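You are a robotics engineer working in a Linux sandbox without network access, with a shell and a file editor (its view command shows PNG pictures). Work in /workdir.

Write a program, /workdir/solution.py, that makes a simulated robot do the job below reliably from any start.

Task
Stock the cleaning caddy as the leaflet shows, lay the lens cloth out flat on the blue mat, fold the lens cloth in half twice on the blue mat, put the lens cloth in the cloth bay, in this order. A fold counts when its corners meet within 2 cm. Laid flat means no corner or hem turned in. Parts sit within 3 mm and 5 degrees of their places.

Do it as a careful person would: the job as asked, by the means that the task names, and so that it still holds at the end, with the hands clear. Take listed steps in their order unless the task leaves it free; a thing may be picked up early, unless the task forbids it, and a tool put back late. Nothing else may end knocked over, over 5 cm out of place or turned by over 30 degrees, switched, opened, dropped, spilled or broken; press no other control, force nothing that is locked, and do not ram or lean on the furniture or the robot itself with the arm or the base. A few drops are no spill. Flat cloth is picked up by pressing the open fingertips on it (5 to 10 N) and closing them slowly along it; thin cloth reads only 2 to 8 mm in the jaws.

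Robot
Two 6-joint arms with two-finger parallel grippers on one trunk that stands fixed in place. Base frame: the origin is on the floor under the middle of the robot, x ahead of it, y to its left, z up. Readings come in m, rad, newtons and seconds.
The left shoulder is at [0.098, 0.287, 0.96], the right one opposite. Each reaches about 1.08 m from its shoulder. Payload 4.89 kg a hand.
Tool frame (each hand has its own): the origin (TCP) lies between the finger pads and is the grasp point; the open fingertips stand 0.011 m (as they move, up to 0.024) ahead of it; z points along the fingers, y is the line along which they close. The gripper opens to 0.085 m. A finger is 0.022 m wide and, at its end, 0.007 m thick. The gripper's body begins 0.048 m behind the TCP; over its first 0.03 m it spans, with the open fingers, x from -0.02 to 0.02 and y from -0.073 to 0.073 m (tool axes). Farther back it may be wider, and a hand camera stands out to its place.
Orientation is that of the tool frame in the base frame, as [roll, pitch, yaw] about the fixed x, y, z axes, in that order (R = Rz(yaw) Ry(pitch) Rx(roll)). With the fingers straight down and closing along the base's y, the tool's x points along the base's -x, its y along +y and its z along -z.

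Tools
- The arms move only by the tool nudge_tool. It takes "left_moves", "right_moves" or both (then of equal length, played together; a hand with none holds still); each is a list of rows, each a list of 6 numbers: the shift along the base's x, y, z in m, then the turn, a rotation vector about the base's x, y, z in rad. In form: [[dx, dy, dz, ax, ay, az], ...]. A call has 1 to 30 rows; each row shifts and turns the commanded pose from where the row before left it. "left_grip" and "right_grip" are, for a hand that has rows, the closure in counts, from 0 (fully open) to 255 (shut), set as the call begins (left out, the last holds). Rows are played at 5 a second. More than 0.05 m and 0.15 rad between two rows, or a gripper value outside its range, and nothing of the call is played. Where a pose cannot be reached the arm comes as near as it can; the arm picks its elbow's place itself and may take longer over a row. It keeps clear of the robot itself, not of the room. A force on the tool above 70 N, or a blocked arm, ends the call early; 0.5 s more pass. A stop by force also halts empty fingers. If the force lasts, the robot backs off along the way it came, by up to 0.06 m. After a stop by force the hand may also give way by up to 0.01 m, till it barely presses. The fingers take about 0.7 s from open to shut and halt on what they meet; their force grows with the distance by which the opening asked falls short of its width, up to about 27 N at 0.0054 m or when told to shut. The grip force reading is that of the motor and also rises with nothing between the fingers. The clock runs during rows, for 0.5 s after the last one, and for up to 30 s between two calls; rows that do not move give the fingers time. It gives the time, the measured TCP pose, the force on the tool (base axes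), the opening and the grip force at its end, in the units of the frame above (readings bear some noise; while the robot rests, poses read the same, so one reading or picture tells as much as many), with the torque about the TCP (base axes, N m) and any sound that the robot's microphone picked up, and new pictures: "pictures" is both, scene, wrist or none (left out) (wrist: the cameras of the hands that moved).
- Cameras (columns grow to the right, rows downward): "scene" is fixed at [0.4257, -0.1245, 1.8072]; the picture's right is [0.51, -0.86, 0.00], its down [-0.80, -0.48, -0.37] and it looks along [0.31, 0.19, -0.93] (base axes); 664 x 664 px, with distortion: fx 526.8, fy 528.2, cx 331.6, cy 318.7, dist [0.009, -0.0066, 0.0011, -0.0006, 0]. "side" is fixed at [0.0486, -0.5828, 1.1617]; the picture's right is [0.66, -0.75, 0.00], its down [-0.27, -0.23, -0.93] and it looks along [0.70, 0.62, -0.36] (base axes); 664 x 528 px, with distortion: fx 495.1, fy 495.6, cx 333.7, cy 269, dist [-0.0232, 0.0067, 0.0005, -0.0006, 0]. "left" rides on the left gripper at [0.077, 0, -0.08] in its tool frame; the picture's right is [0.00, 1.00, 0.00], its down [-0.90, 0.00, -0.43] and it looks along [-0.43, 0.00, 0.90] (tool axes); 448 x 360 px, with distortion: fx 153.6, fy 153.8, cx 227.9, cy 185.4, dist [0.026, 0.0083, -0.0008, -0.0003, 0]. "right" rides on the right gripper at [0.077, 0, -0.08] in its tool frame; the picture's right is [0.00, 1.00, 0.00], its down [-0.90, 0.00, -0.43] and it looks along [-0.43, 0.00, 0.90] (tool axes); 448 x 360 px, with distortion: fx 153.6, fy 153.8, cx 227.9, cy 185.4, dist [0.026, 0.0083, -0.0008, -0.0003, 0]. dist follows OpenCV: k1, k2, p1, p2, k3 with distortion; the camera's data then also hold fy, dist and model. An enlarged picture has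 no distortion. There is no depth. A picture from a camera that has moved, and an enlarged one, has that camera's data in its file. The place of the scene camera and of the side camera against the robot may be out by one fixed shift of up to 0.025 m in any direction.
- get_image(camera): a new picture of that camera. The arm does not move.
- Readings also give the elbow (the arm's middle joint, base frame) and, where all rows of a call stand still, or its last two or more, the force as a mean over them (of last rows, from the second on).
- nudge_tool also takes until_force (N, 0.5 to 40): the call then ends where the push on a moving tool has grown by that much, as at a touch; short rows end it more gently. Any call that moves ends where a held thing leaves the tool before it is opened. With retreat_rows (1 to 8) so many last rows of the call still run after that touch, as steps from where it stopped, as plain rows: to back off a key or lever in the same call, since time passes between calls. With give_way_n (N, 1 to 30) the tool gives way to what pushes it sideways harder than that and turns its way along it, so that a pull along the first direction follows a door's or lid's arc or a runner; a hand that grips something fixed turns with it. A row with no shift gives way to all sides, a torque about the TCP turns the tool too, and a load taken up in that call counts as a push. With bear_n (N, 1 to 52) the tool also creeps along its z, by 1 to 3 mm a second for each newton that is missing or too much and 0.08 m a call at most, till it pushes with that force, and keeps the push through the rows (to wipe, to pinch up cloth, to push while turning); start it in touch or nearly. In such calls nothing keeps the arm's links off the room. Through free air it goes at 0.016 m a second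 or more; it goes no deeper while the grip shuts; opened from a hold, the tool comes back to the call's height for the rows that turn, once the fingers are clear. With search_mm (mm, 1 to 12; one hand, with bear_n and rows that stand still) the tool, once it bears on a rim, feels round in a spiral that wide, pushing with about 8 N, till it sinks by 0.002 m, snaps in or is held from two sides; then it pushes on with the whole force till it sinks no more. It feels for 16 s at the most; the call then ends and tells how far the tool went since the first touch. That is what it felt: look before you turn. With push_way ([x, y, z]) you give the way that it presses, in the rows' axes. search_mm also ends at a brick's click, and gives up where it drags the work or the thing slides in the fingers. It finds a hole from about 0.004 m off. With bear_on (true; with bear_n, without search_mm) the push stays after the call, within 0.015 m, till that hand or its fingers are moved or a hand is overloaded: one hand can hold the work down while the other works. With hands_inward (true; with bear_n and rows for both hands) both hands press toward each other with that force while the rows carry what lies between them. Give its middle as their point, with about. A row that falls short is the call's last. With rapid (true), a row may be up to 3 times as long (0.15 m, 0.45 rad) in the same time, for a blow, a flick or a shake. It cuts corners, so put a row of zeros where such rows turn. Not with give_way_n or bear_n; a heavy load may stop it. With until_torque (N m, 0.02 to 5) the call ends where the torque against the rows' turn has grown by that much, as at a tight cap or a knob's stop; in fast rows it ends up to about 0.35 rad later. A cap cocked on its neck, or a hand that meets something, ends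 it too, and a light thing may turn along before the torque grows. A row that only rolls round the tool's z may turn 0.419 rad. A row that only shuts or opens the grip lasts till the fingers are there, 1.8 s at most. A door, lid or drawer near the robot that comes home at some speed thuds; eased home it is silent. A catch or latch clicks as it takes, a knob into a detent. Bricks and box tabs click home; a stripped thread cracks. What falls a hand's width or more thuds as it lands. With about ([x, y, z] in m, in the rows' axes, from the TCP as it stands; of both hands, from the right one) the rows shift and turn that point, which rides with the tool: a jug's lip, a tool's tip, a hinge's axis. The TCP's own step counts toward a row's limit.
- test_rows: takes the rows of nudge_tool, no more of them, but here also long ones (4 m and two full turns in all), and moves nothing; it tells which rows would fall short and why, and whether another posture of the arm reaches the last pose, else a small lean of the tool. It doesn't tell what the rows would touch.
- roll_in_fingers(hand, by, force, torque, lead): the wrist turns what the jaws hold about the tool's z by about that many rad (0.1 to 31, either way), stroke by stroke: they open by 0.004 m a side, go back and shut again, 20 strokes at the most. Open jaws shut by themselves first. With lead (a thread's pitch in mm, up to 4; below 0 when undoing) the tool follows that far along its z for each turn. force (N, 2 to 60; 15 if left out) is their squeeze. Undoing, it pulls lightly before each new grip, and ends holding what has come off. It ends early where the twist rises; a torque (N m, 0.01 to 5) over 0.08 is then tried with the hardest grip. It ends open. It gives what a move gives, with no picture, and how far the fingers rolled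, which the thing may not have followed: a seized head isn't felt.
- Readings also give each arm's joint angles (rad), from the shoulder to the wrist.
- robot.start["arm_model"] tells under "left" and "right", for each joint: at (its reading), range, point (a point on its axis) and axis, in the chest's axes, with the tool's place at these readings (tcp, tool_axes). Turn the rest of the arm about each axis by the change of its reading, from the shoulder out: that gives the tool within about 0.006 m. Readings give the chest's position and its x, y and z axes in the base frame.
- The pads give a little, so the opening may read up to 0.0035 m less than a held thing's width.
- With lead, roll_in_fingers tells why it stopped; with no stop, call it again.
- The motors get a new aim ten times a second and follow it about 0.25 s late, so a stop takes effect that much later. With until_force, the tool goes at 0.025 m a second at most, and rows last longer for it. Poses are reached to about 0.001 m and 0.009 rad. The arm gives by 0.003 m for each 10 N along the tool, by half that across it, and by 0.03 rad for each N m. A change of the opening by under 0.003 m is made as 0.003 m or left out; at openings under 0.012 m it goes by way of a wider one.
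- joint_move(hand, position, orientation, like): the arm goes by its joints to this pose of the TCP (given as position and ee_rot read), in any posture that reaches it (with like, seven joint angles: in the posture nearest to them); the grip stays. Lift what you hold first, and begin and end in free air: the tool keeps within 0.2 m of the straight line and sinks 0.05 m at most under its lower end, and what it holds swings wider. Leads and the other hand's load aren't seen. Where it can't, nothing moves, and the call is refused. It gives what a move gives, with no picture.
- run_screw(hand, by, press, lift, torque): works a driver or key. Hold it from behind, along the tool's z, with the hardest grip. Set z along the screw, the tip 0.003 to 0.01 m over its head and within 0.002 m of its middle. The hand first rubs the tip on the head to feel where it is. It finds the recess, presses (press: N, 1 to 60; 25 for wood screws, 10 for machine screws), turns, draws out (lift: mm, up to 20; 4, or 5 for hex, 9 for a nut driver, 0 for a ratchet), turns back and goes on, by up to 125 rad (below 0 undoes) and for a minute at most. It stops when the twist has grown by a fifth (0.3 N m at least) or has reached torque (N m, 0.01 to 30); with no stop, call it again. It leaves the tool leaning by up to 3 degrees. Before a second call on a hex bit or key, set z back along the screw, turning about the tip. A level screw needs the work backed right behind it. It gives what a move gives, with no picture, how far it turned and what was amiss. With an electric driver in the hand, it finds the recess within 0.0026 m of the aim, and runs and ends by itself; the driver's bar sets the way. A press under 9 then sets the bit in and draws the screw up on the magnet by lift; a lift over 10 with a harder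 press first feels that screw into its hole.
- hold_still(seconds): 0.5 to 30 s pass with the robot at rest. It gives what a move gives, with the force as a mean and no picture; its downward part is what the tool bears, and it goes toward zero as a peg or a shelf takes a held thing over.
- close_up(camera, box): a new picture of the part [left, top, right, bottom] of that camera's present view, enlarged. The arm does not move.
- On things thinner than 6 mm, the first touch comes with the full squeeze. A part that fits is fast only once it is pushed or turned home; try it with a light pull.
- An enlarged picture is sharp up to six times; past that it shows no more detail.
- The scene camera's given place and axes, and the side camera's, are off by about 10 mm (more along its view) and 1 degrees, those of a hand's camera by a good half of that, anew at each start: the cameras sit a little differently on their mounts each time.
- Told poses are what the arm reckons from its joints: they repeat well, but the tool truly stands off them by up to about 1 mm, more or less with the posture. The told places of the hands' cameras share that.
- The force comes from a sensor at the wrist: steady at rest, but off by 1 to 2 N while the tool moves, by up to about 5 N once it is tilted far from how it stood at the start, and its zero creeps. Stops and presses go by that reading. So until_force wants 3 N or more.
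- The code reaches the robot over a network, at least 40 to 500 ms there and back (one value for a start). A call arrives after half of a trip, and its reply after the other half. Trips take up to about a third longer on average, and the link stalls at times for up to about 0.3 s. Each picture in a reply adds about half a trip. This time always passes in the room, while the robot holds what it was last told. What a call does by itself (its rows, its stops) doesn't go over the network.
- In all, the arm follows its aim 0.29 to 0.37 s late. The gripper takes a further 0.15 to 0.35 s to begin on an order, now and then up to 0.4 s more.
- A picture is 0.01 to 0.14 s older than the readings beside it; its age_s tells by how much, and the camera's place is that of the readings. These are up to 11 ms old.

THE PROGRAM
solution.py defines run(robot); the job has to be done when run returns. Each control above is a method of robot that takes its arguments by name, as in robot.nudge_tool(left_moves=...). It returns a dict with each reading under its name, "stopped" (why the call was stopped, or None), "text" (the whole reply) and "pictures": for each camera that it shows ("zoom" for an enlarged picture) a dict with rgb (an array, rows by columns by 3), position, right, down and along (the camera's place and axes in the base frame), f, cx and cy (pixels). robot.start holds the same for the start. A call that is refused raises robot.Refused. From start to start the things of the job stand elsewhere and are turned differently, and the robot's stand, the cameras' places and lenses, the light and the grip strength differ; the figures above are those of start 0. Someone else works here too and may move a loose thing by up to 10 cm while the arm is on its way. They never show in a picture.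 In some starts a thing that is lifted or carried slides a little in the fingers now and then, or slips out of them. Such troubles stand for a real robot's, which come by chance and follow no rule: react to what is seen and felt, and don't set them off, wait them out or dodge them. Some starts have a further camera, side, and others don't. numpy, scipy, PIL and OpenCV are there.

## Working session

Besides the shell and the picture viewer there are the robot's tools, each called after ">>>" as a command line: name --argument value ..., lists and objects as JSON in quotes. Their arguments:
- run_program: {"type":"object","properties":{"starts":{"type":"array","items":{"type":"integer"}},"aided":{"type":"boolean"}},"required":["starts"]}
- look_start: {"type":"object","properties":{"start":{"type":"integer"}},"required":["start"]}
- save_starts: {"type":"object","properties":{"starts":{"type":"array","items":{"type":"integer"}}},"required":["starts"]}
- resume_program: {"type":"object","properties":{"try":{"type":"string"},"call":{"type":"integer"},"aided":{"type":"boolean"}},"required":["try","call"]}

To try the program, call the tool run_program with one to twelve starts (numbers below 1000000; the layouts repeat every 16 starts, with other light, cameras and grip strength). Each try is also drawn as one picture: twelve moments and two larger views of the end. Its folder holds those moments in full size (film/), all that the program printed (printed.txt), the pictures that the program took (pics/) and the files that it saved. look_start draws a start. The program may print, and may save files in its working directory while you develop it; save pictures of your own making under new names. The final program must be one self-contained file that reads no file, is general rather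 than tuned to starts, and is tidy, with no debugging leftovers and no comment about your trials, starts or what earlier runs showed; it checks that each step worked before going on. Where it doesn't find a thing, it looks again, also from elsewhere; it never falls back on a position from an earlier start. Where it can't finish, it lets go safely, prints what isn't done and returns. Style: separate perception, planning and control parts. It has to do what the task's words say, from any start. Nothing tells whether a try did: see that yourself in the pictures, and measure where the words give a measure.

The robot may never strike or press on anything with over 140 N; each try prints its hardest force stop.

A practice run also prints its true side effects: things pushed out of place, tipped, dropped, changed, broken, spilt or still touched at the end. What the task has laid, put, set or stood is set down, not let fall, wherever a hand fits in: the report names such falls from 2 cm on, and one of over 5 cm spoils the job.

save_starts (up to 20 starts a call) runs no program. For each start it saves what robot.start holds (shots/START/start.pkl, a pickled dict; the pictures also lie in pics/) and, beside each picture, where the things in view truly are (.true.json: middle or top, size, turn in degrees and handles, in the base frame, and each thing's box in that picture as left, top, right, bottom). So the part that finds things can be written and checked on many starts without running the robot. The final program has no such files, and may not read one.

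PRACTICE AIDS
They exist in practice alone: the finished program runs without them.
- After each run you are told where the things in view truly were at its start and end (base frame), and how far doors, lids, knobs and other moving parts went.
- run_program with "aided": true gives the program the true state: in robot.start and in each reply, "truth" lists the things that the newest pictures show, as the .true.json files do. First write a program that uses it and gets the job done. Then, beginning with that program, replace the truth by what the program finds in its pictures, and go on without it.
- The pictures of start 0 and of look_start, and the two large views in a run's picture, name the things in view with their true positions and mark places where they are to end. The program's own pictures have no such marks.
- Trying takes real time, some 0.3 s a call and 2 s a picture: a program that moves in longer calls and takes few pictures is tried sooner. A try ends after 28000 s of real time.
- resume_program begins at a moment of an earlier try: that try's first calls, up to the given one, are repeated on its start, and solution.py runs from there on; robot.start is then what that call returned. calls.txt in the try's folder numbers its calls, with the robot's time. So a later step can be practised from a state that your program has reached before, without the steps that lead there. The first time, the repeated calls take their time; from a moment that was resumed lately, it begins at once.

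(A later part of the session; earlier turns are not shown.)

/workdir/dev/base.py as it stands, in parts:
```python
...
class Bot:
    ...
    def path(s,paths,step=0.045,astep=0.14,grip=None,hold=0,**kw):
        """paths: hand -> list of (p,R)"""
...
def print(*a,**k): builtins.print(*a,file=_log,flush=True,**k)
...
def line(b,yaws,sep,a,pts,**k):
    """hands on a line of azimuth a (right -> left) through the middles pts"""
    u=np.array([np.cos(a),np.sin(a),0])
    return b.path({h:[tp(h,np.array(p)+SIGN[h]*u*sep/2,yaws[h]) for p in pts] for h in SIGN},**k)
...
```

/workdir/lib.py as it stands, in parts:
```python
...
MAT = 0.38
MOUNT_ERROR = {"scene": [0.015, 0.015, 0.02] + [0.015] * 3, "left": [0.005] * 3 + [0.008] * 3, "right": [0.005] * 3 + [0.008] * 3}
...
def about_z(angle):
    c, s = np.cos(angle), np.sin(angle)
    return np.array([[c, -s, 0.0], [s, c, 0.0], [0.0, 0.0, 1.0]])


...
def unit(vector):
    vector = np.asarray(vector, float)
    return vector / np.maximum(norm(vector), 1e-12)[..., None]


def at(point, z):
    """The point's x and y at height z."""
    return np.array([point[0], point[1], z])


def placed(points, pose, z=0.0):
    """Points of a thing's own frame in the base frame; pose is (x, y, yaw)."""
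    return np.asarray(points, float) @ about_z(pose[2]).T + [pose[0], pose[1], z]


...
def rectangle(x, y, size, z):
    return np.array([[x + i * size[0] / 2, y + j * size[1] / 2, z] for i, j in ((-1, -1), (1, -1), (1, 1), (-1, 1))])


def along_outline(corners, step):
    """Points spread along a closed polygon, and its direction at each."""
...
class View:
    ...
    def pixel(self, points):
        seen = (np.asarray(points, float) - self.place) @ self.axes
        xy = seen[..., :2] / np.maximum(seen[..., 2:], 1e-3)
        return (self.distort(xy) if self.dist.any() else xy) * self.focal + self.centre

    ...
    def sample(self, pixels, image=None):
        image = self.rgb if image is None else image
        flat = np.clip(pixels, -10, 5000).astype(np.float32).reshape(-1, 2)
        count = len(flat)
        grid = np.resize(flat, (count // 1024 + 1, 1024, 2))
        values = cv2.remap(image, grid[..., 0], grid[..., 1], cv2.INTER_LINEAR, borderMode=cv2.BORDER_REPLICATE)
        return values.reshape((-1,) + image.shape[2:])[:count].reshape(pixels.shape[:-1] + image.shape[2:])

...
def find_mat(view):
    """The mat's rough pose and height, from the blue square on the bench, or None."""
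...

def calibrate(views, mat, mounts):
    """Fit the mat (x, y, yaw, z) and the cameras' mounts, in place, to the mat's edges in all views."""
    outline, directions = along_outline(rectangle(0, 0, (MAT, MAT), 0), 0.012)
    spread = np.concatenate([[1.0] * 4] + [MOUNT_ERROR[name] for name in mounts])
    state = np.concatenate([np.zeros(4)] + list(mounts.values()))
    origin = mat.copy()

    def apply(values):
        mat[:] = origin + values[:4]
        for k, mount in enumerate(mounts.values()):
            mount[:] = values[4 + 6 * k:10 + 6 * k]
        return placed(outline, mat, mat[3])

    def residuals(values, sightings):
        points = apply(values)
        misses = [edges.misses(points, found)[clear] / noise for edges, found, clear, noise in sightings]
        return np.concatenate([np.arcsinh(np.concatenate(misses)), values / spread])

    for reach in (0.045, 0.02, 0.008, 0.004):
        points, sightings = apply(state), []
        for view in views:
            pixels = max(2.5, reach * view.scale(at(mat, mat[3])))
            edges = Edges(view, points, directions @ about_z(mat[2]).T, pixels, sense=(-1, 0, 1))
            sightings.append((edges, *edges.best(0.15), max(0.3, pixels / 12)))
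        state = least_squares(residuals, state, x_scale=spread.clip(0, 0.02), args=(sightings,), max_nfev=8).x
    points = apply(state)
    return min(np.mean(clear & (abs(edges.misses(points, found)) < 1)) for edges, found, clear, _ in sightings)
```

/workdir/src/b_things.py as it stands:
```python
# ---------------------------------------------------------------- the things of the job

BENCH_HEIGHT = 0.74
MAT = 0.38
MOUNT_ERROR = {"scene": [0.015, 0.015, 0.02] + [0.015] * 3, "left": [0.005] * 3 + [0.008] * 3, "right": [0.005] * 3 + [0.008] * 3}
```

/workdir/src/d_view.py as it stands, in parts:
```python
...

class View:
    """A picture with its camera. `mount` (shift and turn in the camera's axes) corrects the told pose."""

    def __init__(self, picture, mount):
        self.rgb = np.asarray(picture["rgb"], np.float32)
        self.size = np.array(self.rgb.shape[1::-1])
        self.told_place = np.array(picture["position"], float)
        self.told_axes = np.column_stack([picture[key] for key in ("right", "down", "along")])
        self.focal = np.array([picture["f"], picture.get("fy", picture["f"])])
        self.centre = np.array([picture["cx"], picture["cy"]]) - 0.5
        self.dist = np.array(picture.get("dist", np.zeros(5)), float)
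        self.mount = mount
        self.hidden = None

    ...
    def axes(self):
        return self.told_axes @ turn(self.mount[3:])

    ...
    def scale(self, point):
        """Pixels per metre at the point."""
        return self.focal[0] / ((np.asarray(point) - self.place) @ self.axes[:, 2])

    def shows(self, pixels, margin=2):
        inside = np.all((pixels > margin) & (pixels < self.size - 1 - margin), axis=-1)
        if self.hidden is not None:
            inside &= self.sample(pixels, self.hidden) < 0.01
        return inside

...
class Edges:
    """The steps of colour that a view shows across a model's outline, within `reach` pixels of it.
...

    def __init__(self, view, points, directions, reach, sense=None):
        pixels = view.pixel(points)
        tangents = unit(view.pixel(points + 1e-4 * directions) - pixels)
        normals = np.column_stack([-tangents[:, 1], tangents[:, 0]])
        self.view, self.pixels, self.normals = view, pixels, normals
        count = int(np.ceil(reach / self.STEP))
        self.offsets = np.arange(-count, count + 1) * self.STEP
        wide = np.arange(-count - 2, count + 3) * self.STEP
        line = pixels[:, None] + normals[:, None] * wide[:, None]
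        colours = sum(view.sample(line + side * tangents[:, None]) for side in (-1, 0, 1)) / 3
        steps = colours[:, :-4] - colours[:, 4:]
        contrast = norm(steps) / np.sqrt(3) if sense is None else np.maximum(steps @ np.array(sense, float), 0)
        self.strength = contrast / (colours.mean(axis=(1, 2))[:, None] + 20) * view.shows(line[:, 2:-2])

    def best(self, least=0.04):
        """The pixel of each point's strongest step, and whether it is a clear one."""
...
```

View /workdir/v/a.png

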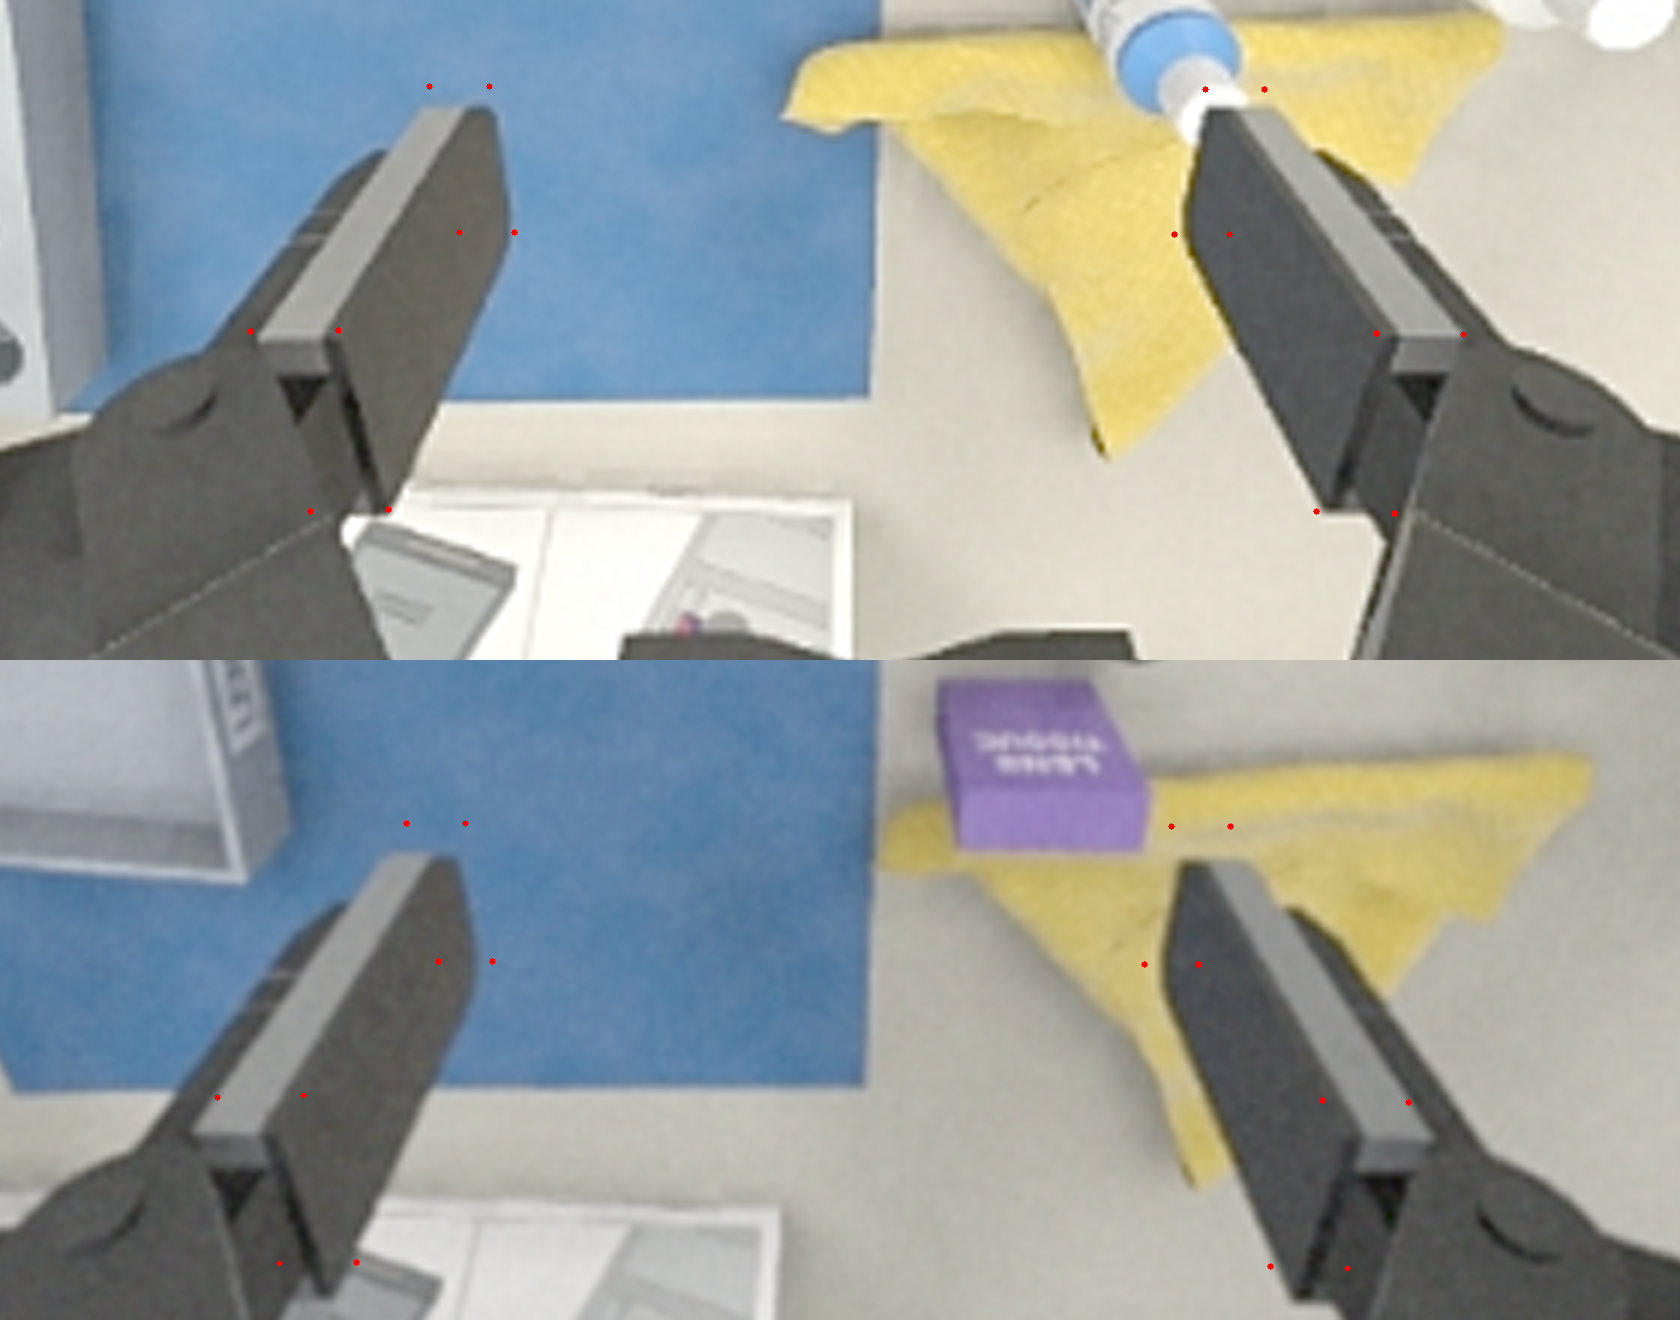

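```bash
cd /workdir; python3 - <<'E'
s=open('src/e_mat.py').read()
a=s.index('def calibrate')
s=s[:a]+'''def pad_edges(view):
    """The open finger pads' free edges as a hand's camera sees them: points and directions."""
    points, directions = [], []
    for side in (-1, 1):
        y = side * view.hand.opening / 2
        for a, b in (([0.007, y, OPEN_TIP], [-0.007, y, OPEN_TIP]), ([-FINGER / 2, y, 0.003], [-FINGER / 2, y, -0.022])):
            points.append(np.linspace(a, b, 8))
            directions.append(np.tile(side * unit(np.subtract(b, a)), (8, 1)))
    return view.hand.position + np.vstack(points) @ view.hand.axes.T, np.vstack(directions) @ view.hand.axes.T


def calibrate(views, mat, mounts):
    """Fit the mat (x, y, yaw, z) and the cameras' mounts, in place, to the edges of the mat and of the finger pads.

    Gives the least share of the mat's outline that a view confirms.
    """
    outline, directions = along_outline(rectangle(0, 0, (MAT, MAT), 0), 0.012)
    spread = np.concatenate([[1.0] * 4] + [MOUNT_ERROR[name] for name in mounts])
    state = np.concatenate([np.zeros(4)] + list(mounts.values()))
    origin = mat.copy()

    def apply(values):
        mat[:] = origin + values[:4]
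        for k, mount in enumerate(mounts.values()):
            mount[:] = values[4 + 6 * k:10 + 6 * k]
        return placed(outline, mat, mat[3])

    def residuals(values, sightings):
        points = apply(values)
        misses = [edges.misses(points if pads is None else pads, found)[clear] / noise
                  for edges, pads, found, clear, noise in sightings]
        return np.concatenate([np.arcsinh(np.concatenate(misses)), values / spread])

    for reach, pad_reach in ((0.045, 0), (0.02, 0), (0.008, 12), (0.004, 5), (0.003, 2.5)):
        points, sightings = apply(state), []
        for view in views:
            pixels = max(2.5, reach * view.scale(at(mat, mat[3])))
            edges = Edges(view, points, directions @ about_z(mat[2]).T, pixels, sense=(-1, 0, 1))
            sightings.append((edges, None, *edges.best(0.15), max(0.3, pixels / 12)))
            if view.hand and pad_reach:
                pads, ways = pad_edges(view)
                edges = Edges(view, pads, ways, pad_reach, sense=(-0.2, -0.3, -0.5), masked=False)
                sightings.append((edges, pads, *edges.best(0.2), 0.3))
        state = least_squares(residuals, state, x_scale=spread.clip(0, 0.02), args=(sightings,), max_nfev=8).x
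    points = apply(state)
    return min(np.mean(clear & (abs(edges.misses(points, found)) < 1))
               for edges, pads, found, clear, _ in sightings if pads is None)

'''
open('src/e_mat.py','w').write(s)
s=open('src/d_view.py').read()
s=s.replace('''class View:
    """A picture with its camera. `mount` (shift and turn in the camera's axes) corrects the told pose."""

    def __init__(self, picture, mount):''','''@dataclass
class HandState:
    position: np.ndarray
    axes: np.ndarray
    opening: float


class View:
    """A picture with its camera. `mount` (shift and turn in the camera's axes) corrects the told pose."""

    def __init__(self, picture, mount, hand=None):''')
s=s.replace("        self.mount = mount\n","        self.mount, self.hand = mount, hand\n")
s=s.replace("def shows(self, pixels, margin=2):","def shows(self, pixels, margin=2, masked=True):").replace("if self.hidden is not None:","if masked and self.hidden is not None:")
s=s.replace("reach, sense=None):","reach, sense=None, masked=True):").replace("view.shows(line[:, 2:-2])","view.shows(line[:, 2:-2], masked=masked)")
open('src/d_view.py','w').write(s)
open('src/b_things.py','a').write("FINGER = 0.022\nOPEN_TIP = 0.011\n")
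E
cat src/*.py > lib.py
cat > dev/t1.py <<'E'
import sys; sys.path.insert(0,'/workdir')
from lib import *
import pickle,time
np.set_printoptions(precision=4,suppress=True,linewidth=170)
for s in (16,19,22,24,29,31):
    D=pickle.load(open(f'runs/008_start{s}/data.pkl','rb')); t=time.time()
    mounts={k:np.zeros(6) for k in ('scene','left','right')}
    S=View(D['scene'],mounts['scene']); mat=find_mat(S); m0=mat.copy()
    views=[View(D['z_mat'],mounts['scene'])]+[View(p,mounts[h],HandState(a,R,0.0852)) for h,a,R,p in D['views']]
    q=calibrate(views,mat,mounts)
    print(s,mat,D['truth']['blue mat']['top'],q,time.time()-t)
    for k in mounts: print('  ',k,mounts[k])
    for v in views[1:3]:
        P,d=pad_edges(v); e=Edges(v,P,d,2.5,(-.2,-.3,-.5)); f,c=e.best(0.2); print('    pads',c.mean(),e.misses(P,f).reshape(4,8).mean(1))
    D['mounts']=mounts; D['mat']=mat; pickle.dump(D,open(f'/tmp/d{s}.pkl','wb'))
E
python3 dev/t1.py
```

```text
16 [ 0.819  -0.0251  0.0034  0.7416] [0.818, -0.025, 0.742] 0.390625 0.6175100803375244
   scene [ 0.0059  0.0069  0.0237  0.0005 -0.0045 -0.0078]
   left [-0.0038  0.0084  0.0003  0.0033  0.007  -0.0025]
   right [-0.0004  0.0044  0.0053  0.0074 -0.0125 -0.0002]
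    pads 1.0 [ 0.0879 -0.0741  0.2856  0.5005]
    pads 0.96875 [ 0.0188  0.2089 -0.339   0.1313]
19 [ 0.8679 -0.1259 -0.003   0.74  ] [0.868, -0.125, 0.742] 0.234375 0.6186442375183105
   scene [-0.0019  0.0079  0.0098  0.0226 -0.0088  0.01  ]
   left [-0.0009 -0.0046 -0.0068  0.0109  0.0021  0.0031]
   right [-0.002  -0.0003 -0.0016  0.0003  0.0026  0.0013]
    pads 1.0 [-0.1155 -0.0904  0.0997  0.0672]
    pads 0.96875 [-0.0881 -0.074  -0.0637 -0.0813]
22 [ 0.8185  0.0245 -0.0007  0.7403] [0.818, 0.025, 0.742] 0.40625 0.5802774429321289
   scene [-0.0023  0.0077  0.0036 -0.0003 -0.0165 -0.0088]
   left [-0.0026  0.0008  0.0044  0.0066 -0.0008  0.0017]
   right [-0.0048 -0.002  -0.0065  0.0089  0.0013 -0.0022]
    pads 0.90625 [ 0.1287  0.2329 -0.1596 -0.0386]
    pads 0.90625 [ 0.2835  0.2424 -0.2403 -0.3013]
24 [ 0.8185 -0.0758 -0.0008  0.7405] [0.818, -0.075, 0.742] 0.3046875 0.5979011058807373
   scene [-0.0043  0.0029  0.0211 -0.0091 -0.018   0.0022]
   left [ 0.0007 -0.0043  0.0075 -0.004  -0.0036 -0.0035]
   right [-0.0016  0.0015  0.0078  0.0073 -0.0025 -0.    ]
    pads 0.84375 [ 0.0583 -0.2227  0.2701  0.1339]
    pads 0.9375 [-0.3813 -0.2309 -0.2128 -0.1913]
29 [ 0.8179 -0.0761  0.0033  0.7404] [0.818, -0.075, 0.742] 0.3046875 0.5917859077453613
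   scene [ 0.0036 -0.0036  0.0134 -0.0157 -0.019  -0.0089]
   left [ 0.0032 -0.0007 -0.0043 -0.0078  0.0086 -0.0057]
   right [-0.0005 -0.0052 -0.0018  0.0017  0.0021 -0.0042]
    pads 0.90625 [ 0.3392 -0.0514 -0.1911 -0.0207]
    pads 0.90625 [-0.1857 -0.2114  0.1914  0.3917]
31 [ 0.8679 -0.1251 -0.0017  0.7399] [0.868, -0.125, 0.742] 0.40625 0.5682206153869629
   scene [-0.0092  0.0049  0.0125  0.0049  0.0067 -0.0078]
   left [ 0.0014 -0.0032  0.002   0.0083 -0.0027 -0.0047]
   right [ 0.0065 -0.0035  0.0017  0.0071 -0.0036 -0.0015]
    pads 0.84375 [-1.1597 -0.8367  0.9266  1.4827]
    pads 0.875 [-0.2024 -0.0588  0.7843  0.7553]
```

```bash
cd /workdir; cat > dev/t4.py <<'E'
import sys; sys.path.insert(0,'/workdir')
from lib import *
import pickle,time
np.set_printoptions(precision=4,suppress=True,linewidth=170)
for s in (31,16):
    D=pickle.load(open(f'/tmp/d{s}.pkl','rb'))
    for h,pos,R,p in sorted(D['views'],key=lambda x:x[0]):
        v=View(p,D['mounts'][h],HandState(pos,R,0.0852)); P,d=pad_edges(v); e=Edges(v,P,d,2.5,(-.2,-.3,-.5)); f,c=e.best(0.2)
        print(h,R.T@(v.told_place-pos), Rotation.from_matrix(R.T@v.told_axes).as_rotvec(),p['age_s'],e.misses(P,f).reshape(4,8).mean(1),f.reshape(4,8,2).mean(1)[:,0])
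print({k:v for k,v in p.items() if k!='rgb'}); print(D['start']['left_position'],D['start']['left_ee_rot'])
E
python3 dev/t4.py
```

```text
left [ 0.0769  0.0008 -0.0799] [-0.3478 -0.349   1.5432] 0.047 [-1.1597 -0.8367  0.9266  1.4827] [167.6035 157.4832 284.0273 292.9684]
left [ 0.0765 -0.0003 -0.0797] [-0.3503 -0.3486  1.543 ] 0.02 [-0.1699  0.0494 -0.1559  0.0229] [167.6693 157.9258 284.2927 293.2128]
left [ 0.0768 -0.0006 -0.08  ] [-0.3485 -0.3472  1.5419] 0.029 [ 0.2252  0.7185 -0.4754  0.0746] [167.8394 157.9217 284.263  293.5568]
right [ 0.077   0.0002 -0.0811] [-0.3493 -0.3493  1.5432] 0.026 [-0.2024 -0.0588  0.7843  0.7553] [161.429  151.009  277.1752 284.4685]
right [ 0.0769  0.0001 -0.0811] [-0.3465 -0.3486  1.5431] 0.032 [0.1528 0.3605 0.1727 0.3935] [161.4226 150.9381 277.0209 284.6402]
right [ 0.0768 -0.0003 -0.0812] [-0.3477 -0.3496  1.5426] 0.042 [ 0.701   0.5864 -0.0819 -0.1306] [161.4576 151.4346 277.1766 284.5831]
left [ 0.0784  0.0004 -0.0794] [-0.3484 -0.3493  1.5411] 0.119 [ 0.0879 -0.0741  0.2856  0.5005] [173.4536 165.6038 288.1593 297.3383]
left [ 0.078   0.0003 -0.0793] [-0.3478 -0.3481  1.5409] 0.097 [ 0.0846 -0.2002  0.1056  0.2151] [173.401  165.6193 288.2452 297.433 ]
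left [ 0.0777 -0.0002 -0.0794] [-0.3492 -0.348   1.5409] 0.106 [ 0.6777  0.0926 -0.2079 -0.5809] [173.3571 166.0152 288.4793 297.3605]
right [ 0.0775 -0.0001 -0.0807] [-0.3493 -0.349   1.5396] 0.116 [ 0.0188  0.2089 -0.339   0.1313] [170.5576 161.0959 289.2683 299.2381]
right [ 0.077  -0.0002 -0.0806] [-0.3501 -0.3494  1.5391] 0.127 [ 0.1161 -0.1732 -0.3763 -0.2458] [170.3506 161.3018 289.3666 299.0601]
right [ 0.077   0.0002 -0.0809] [-0.3494 -0.3481  1.5406] 0.103 [-0.2599 -0.4599  0.2023  0.1702] [170.3543 161.178  289.3664 298.8207]
{'position': array([ 0.7053, -0.0896,  1.0415]), 'right': array([0.9847, 0.1744, 0.002 ]), 'down': array([ 0.1567, -0.8903,  0.4276]), 'along': array([ 0.0763, -0.4207, -0.904 ]), 'f': 153.6, 'cx': 227.9, 'cy': 185.4, 'fy': 153.8, 'dist': array([ 0.026 ,  0.0083, -0.0008, -0.0003,  0.    ]), 'model': 'radial', 'age_s': 0.103}
[0.6525, 0.39, 1.0825] [-3.142, 0.0, 3.14]
```

```bash
cd /workdir; sed -i 's/OPEN_TIP\]/PAD_END]/g' src/e_mat.py; echo "PAD_END = 0.0095" >> src/b_things.py; cat src/*.py > lib.py; python3 dev/t1.py | grep -v "^   [slr]"
cat > dev/t5.py <<'E'
import sys; sys.path.insert(0,'/workdir')
from lib import *
import pickle,time
ims=[]
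for s in (16,19):
    D=pickle.load(open(f'/tmp/d{s}.pkl','rb')); T=D['truth']['cleaning caddy']; pose=[*T['centre'][:2],np.radians(T['yaw'])]; print(T,D['truth']['cloth bay'])
    v=View(D['z_caddy'],D['mounts']['scene'])
    g=np.stack(np.meshgrid(np.arange(-0.11,0.11,0.00025),np.arange(0.175,-0.175,-0.00025)),-1); g=np.concatenate([g,g[...,:1]*0],-1)
    ims.append(v.sample(v.pixel(placed(g,pose,0.772))))
cv2.imwrite('v/a.png',np.hstack(ims)[:,:,::-1])
E
python3 dev/t5.py
```

```text
16 [ 0.8189 -0.0251  0.0035  0.7431] [0.818, -0.025, 0.742] 0.3828125 0.6019399166107178
    pads 0.96875 [ 0.1114 -0.0896  0.2461  0.4811]
    pads 0.9375 [ 0.0138  0.1428 -0.3633  0.086 ]
19 [ 0.868  -0.1258 -0.0029  0.7415] [0.868, -0.125, 0.742] 0.2421875 0.6269407272338867
    pads 0.9375 [-0.1652 -0.1855  0.1076 -0.0218]
    pads 0.96875 [-0.1105  0.016  -0.0835 -0.0865]
22 [ 0.8185  0.0245 -0.0006  0.7417] [0.818, 0.025, 0.742] 0.3984375 0.6251368522644043
    pads 0.96875 [ 0.1284  0.2716 -0.1502 -0.0496]
    pads 0.875 [ 0.2861  0.221  -0.2533 -0.3201]
24 [ 0.8184 -0.0758 -0.0009  0.742 ] [0.818, -0.075, 0.742] 0.3125 0.5814359188079834
    pads 0.875 [ 0.067  -0.077   0.2692  0.1875]
    pads 0.9375 [-0.3547 -0.2915 -0.2358 -0.2093]
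29 [ 0.8179 -0.0761  0.0031  0.7419] [0.818, -0.075, 0.742] 0.3203125 0.6532034873962402
    pads 0.96875 [ 0.3447 -0.0579 -0.2502 -0.072 ]
    pads 0.90625 [-0.2408 -0.2324  0.1484  0.3852]
31 [ 0.8678 -0.1251 -0.0016  0.7413] [0.868, -0.125, 0.742] 0.40625 0.5461170673370361
    pads 0.90625 [-1.1416 -0.823   0.9271  1.4608]
    pads 0.8125 [-0.2666 -0.0761  0.677   0.7055]
{'name': 'cleaning caddy', 'centre': [0.836, -0.302, 0.756], 'size': [0.2, 0.33, 0.03], 'yaw': -15.0, 'tilt': 0, 'foot_top_z': [0.74, 0.773]} {'name': 'cloth bay', 'top': [0.819, -0.366, 0.745], 'size': [0.19, 0.188], 'yaw': -15.0}
{'name': 'cleaning caddy', 'centre': [0.934, -0.315, 0.757], 'size': [0.2, 0.33, 0.03], 'yaw': 166.0, 'tilt': 1, 'foot_top_z': [0.74, 0.774]} {'name': 'cloth bay', 'top': [0.95, -0.251, 0.747], 'size': [0.19, 0.188], 'yaw': 166.0}[ WARN:0@0.672] global loadsave.cpp:1063 imwrite_ Unsupported depth image for selected encoder is fallbacked to CV_8U.
```

View /workdir/v/a.png

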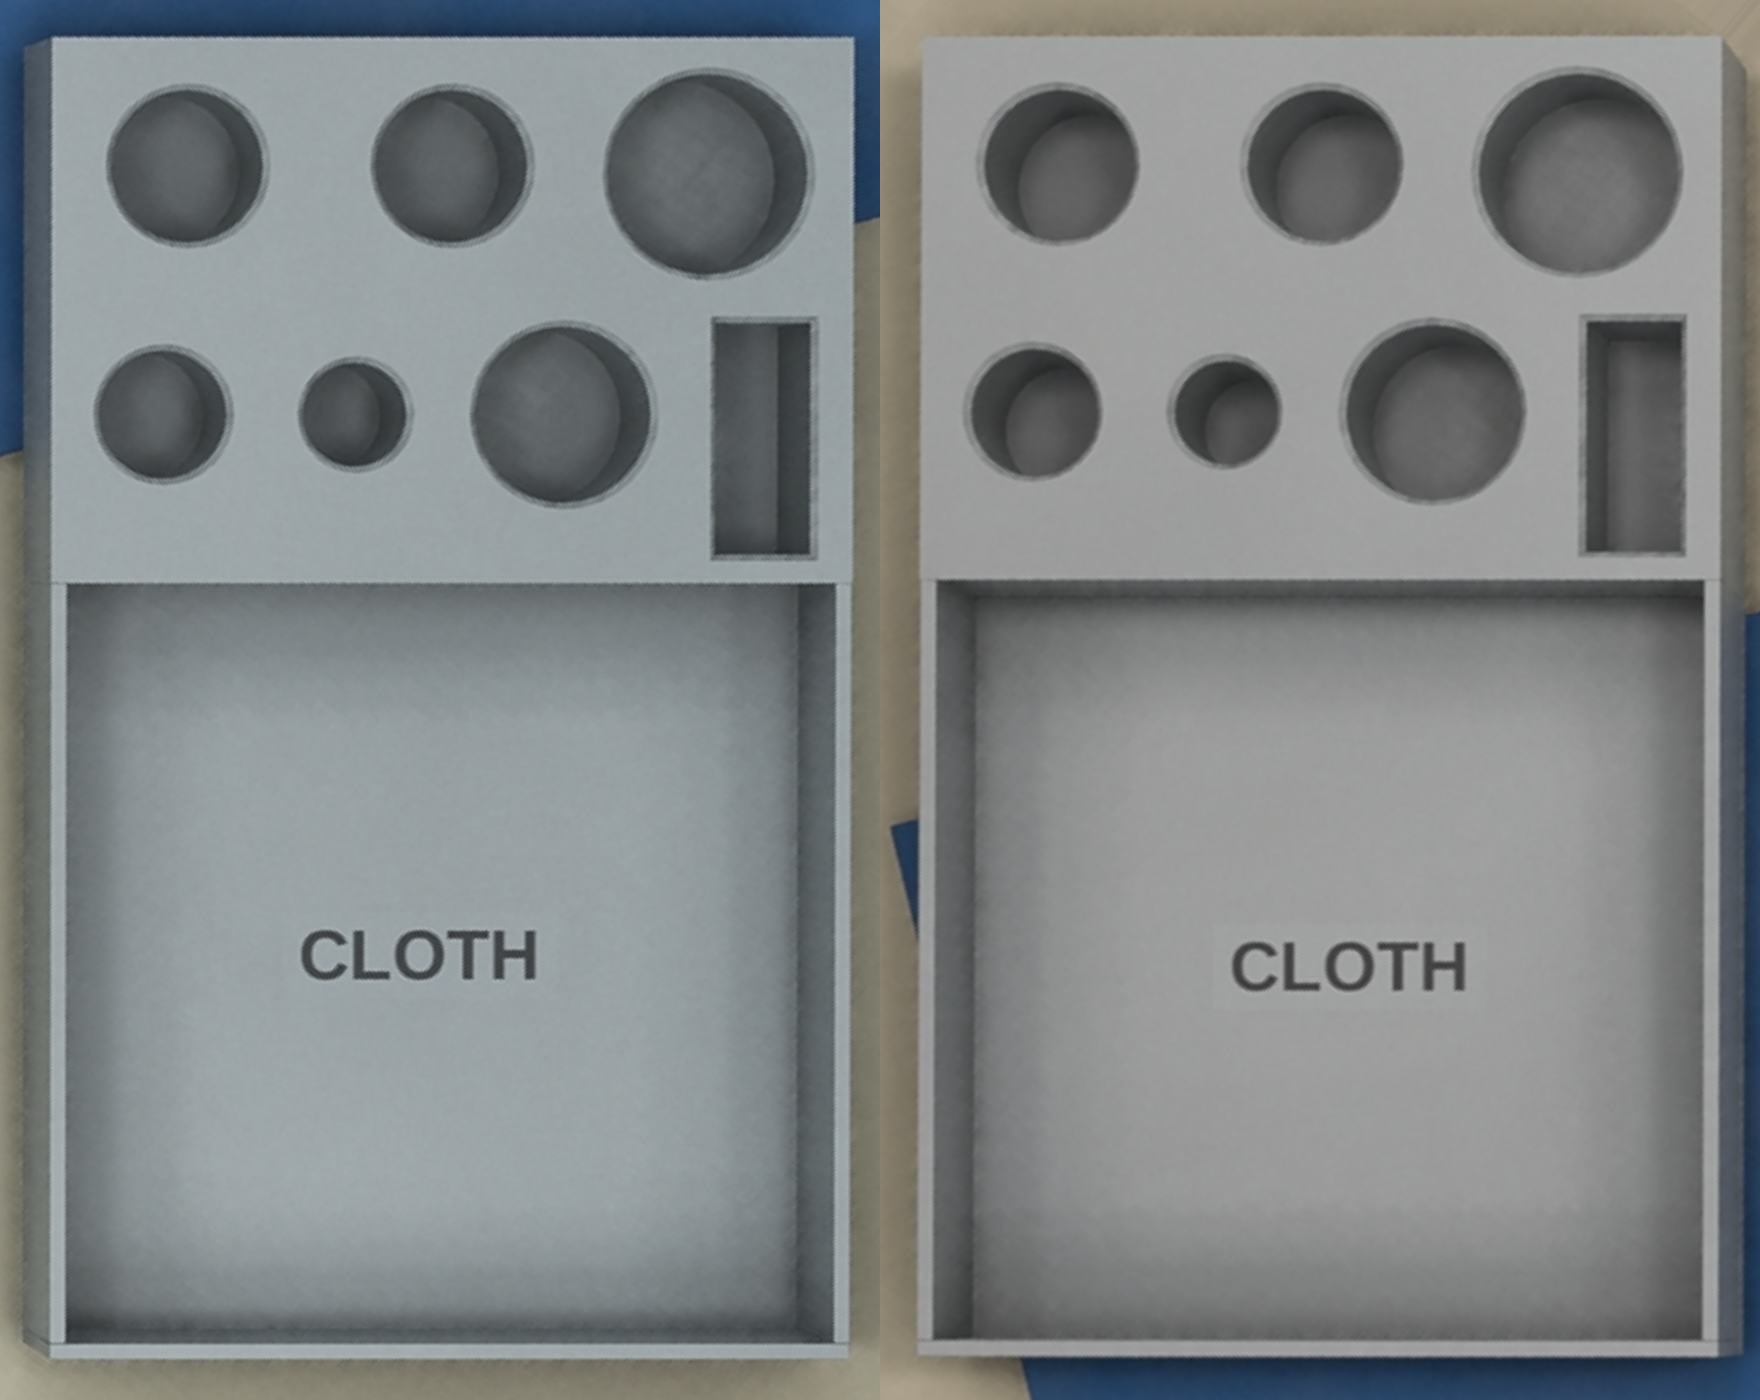

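```bash
cd /workdir; cat dev/e14.py; cat dev/e15.py | head -40; cat runs/017_start78/log.txt; python3 - <<'E'
import json
for s in range(16):
    T={t['name']:t for t in json.load(open(f'/workdir/shots/{s}/pics/000_scene.true.json'))['things']}
    m=T['blue mat']['top']; c=T['cleaning caddy']
    its=[(n[:12],round(t['centre'][0]-m[0],2),round(t['centre'][1]-m[1],2)) for n,t in T.items() if n not in('blue mat','cleaning caddy','cloth bay')]
    its.sort(key=lambda x:x[2])
    print(s,m[:2],'caddy',round(c['centre'][0]-m[0],2),round(c['centre'][1]-m[1],2),c['yaw'],its[:3],[i for i in its if i[0]=='lens cloth'])
E
```

```text
def run(robot):
    b=Bot(robot); S=b.pic('scene'); robot.start['pictures']={'scene':S,'side':b.pic('side')}; M=np.array(b.truth['blue mat']['top']); cl(b)
    C=own(b); Lh=C[np.argsort(-C[:,1])[:2]].mean(0); Rh=C[np.argsort(C[:,1])[:2]].mean(0); u=unit((Lh-Rh)*[1,1,0]); t=az(u)-np.pi/2
    fold(b,Lh-u*0.016,Rh+u*0.016,{'left':-np.pi/2+t,'right':np.pi/2+t},np.pi/2,[M[0]-0.09,M[1]],[-1,0,0],0.13,'f1',w=0.05)
    park(b); top(b,'top1')
    C=own(b); F=C.mean(0); N=np.array([M[0]-0.11,F[1],0.742]); N[0]=F[0]-0.146
    fold(b,N+[0.014,0,0],F-[0.014,0,0],{'left':0,'right':np.pi-0.01},np.pi/2,[M[0]-0.09,M[1]],[-1,0,0],0.13,'f2',w=0.05)
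    park(b); top(b,'top2')
def test(b,poses):
    r=b.r.test_rows(**{h+'_moves':[[*map(float,p+[0,0,0.1]-b.pos(h)),*map(float,logR(R@b.R(h).T))],[0,0,-0.1,0,0,0]] for h,(p,R) in poses.items()})
    return r['text'][:260].replace('\n',' ')
def run(robot):
    b=Bot(robot); park(b)
    for cy in (-0.125,0.025):
      m=np.array([0.82,cy,0.745])
      for sep in (0.10,0.12,0.14):
        for t in (0,0.15,0.3):
            print('LR',cy,sep,t,test(b,{h:lean(h,m+[0,SIGN[h]*sep/2,0],-SIGN[h]*np.pi/2,t,[0,SIGN[h],0]) for h in SIGN}))
      for sep in (0.12,0.2,0.26):
        for t in (0,0.3,0.5):
          for far in SIGN:
            print('NF',cy,sep,t,far,test(b,{h:(tp(h,m+[sep/2,0,0],0,level=True) if h==far else lean(h,m-[sep/2,0,0],0,t,[-1,0,0])) for h in SIGN}))
 cloth [[0.658, 0.09, 0.745], [0.628, -0.196, 0.744], [0.92, -0.231, 0.743], [0.936, 0.07, 0.746]] {'centre': [0.785, -0.074, 0.744], 'top_z': 0.758, 'lies_open': 1.0}
pinched [5.8 7.9] 5.8 [(0.0032, 4.2), (0.0025, 9.6)] tilt [0.0036 0.002 ]
lifted [(0.0029, 3.8), (0.0025, 9.2)]
taut 0.2705205564317223 [-0.4 -2.8 -0.4] [0.1 1.7 0.1]
hang cloth [[0.88, 0.07, 0.744], [0.876, -0.229, 0.757], [0.882, -0.224, 0.752], [0.897, 0.071, 0.772]] {'centre': [0.886, -0.083, 0.822], 'top_z': 0.899, 'lies_open': 0.1}
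top1 cloth [[0.868, 0.07, 0.756], [0.859, -0.23, 0.743], [0.864, -0.223, 0.743], [0.838, 0.077, 0.748]] {'centre': [0.791, -0.082, 0.745], 'top_z': 0.758, 'lies_open': 0.52}
stopped: stopped in row 23 (left hand): the arm was blocked (arm near the other arm); the commanded pose is now the measured one
pinched [0.8 0.6] 1.9 [(0.0, 18.8), (0.0, 18.9)] tilt [0.0072 0.0091]
again [('left', 0.0, 18.4), ('right', 0.0, 18.1)]
stopped: stopped in row 1 (left hand): the arm was blocked (arm near the other arm); the commanded pose is now the measured one
again [('left', 0.0, 18.6), ('right', 0.0, 17.1)]
stopped: stopped in row 1 (left hand): the arm was blocked (arm near the other arm); the commanded pose is now the measured one
again [('left', 0.0, 18.1), ('right', 0.0076, 18.0)]
lifted [(0.0, 18.2), (0.0068, 15.8)]
taut 0.1535781943338599 [ 0.5 -0.1  0.8] [-0.9  0.3 -0.3]
hang cloth [[0.868, 0.07, 0.756], [0.857, -0.23, 0.744], [0.935, -0.191, 0.802], [0.906, -0.138, 0.743]] {'centre': [0.857, -0.113, 0.8], 'top_z': 0.914, 'lies_open': 0.27}
top2 cloth [[0.865, 0.07, 0.757], [0.856, -0.23, 0.744], [0.827, -0.172, 0.744], [0.846, -0.182, 0.751]] {'centre': [0.788, -0.114, 0.752], 'top_z': 0.783, 'lies_open': 0.36}
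0 [0.818, -0.025] caddy 0.02 -0.28 -15.0 [('air blower', -0.1, 0.25), ('lens cleaner', -0.02, 0.28), ('lens cloth', 0.07, 0.3)] [('lens cloth', 0.07, 0.3)]
1 [0.818, -0.125] caddy -0.07 -0.38 2.0 [('lens cleaner', -0.01, 0.25), ('lens tissue ', -0.16, 0.28), ('lens cloth', 0.09, 0.33)] [('lens cloth', 0.09, 0.33)]
2 [0.868, -0.075] caddy -0.04 -0.39 7.0 [('rinse bottle', -0.16, 0.21), ('swab tube', -0.19, 0.27), ('lens cleaner', -0.13, 0.31)] [('lens cloth', 0.09, 0.33)]
3 [0.868, -0.125] caddy 0.07 -0.19 166.0 [('lens cleaner', -0.04, 0.27), ('lens brush', -0.19, 0.27), ('lens tissue ', -0.12, 0.27)] [('lens cloth', 0.1, 0.38)]
4 [0.818, -0.075] caddy 0.02 -0.3 -70.0 [('lens brush', -0.16, 0.24), ('lens cleaner', -0.02, 0.25), ('lens tissue ', -0.05, 0.32)] [('lens cloth', 0.09, 0.33)]
5 [0.818, -0.075] caddy -0.03 -0.16 150.0 [('rinse bottle', -0.14, 0.23), ('lens cleaner', -0.03, 0.29), ('swab tube', -0.1, 0.32)] [('lens cloth', 0.09, 0.33)]
6 [0.818, 0.025] caddy 0.03 -0.3 -172.0 [('lens tissue ', -0.19, 0.22), ('loupe', -0.11, 0.23), ('swab tube', -0.18, 0.3)] [('lens cloth', 0.09, 0.33)]
7 [0.868, -0.125] caddy 0.05 -0.23 169.0 [('lens brush', -0.2, 0.13), ('lens tissue ', -0.09, 0.25), ('swab tube', -0.08, 0.33)] [('lens cloth', 0.09, 0.33)]
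8 [0.818, -0.075] caddy 0.01 -0.24 54.0 [('rinse bottle', -0.12, 0.21), ('lens brush', -0.14, 0.26), ('swab tube', -0.04, 0.28)] [('lens cloth', 0.09, 0.33)]
9 [0.818, -0.075] caddy 0.01 -0.26 79.0 [('lens cleaner', -0.1, 0.23), ('rinse bottle', -0.16, 0.26), ('lens tissue ', -0.03, 0.26)] [('lens cloth', 0.14, 0.39)]
10 [0.818, -0.025] caddy 0.01 -0.3 -132.0 [('lens brush', -0.06, 0.24), ('lens cloth', 0.07, 0.31), ('lens cleaner', -0.16, 0.32)] [('lens cloth', 0.07, 0.31)]
11 [0.868, -0.075] caddy -0.05 -0.34 -20.0 [('lens brush', -0.17, 0.23), ('lens cleaner', -0.06, 0.24), ('swab tube', -0.11, 0.31)] [('lens cloth', 0.09, 0.33)]
12 [0.818, 0.025] caddy 0.01 -0.36 19.0 [('lens cleaner', -0.08, 0.25), ('rinse bottle', -0.17, 0.25), ('swab tube', -0.2, 0.31)] [('lens cloth', 0.09, 0.33)]
13 [0.818, -0.075] caddy 0.03 -0.21 -151.0 [('lens brush', -0.0, 0.23), ('lens tissue ', -0.08, 0.25), ('rinse bottle', -0.16, 0.28)] [('lens cloth', 0.07, 0.31)]
14 [0.818, -0.075] caddy -0.03 -0.34 96.0 [('rinse bottle', -0.17, 0.22), ('lens cleaner', -0.1, 0.23), ('air blower', -0.02, 0.28)] [('lens cloth', 0.09, 0.33)]
15 [0.868, -0.125] caddy -0.07 -0.19 174.0 [('lens tissue ', -0.01, 0.24), ('lens cleaner', -0.14, 0.25), ('lens brush', -0.08, 0.25)] [('lens cloth', 0.09, 0.33)]
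```

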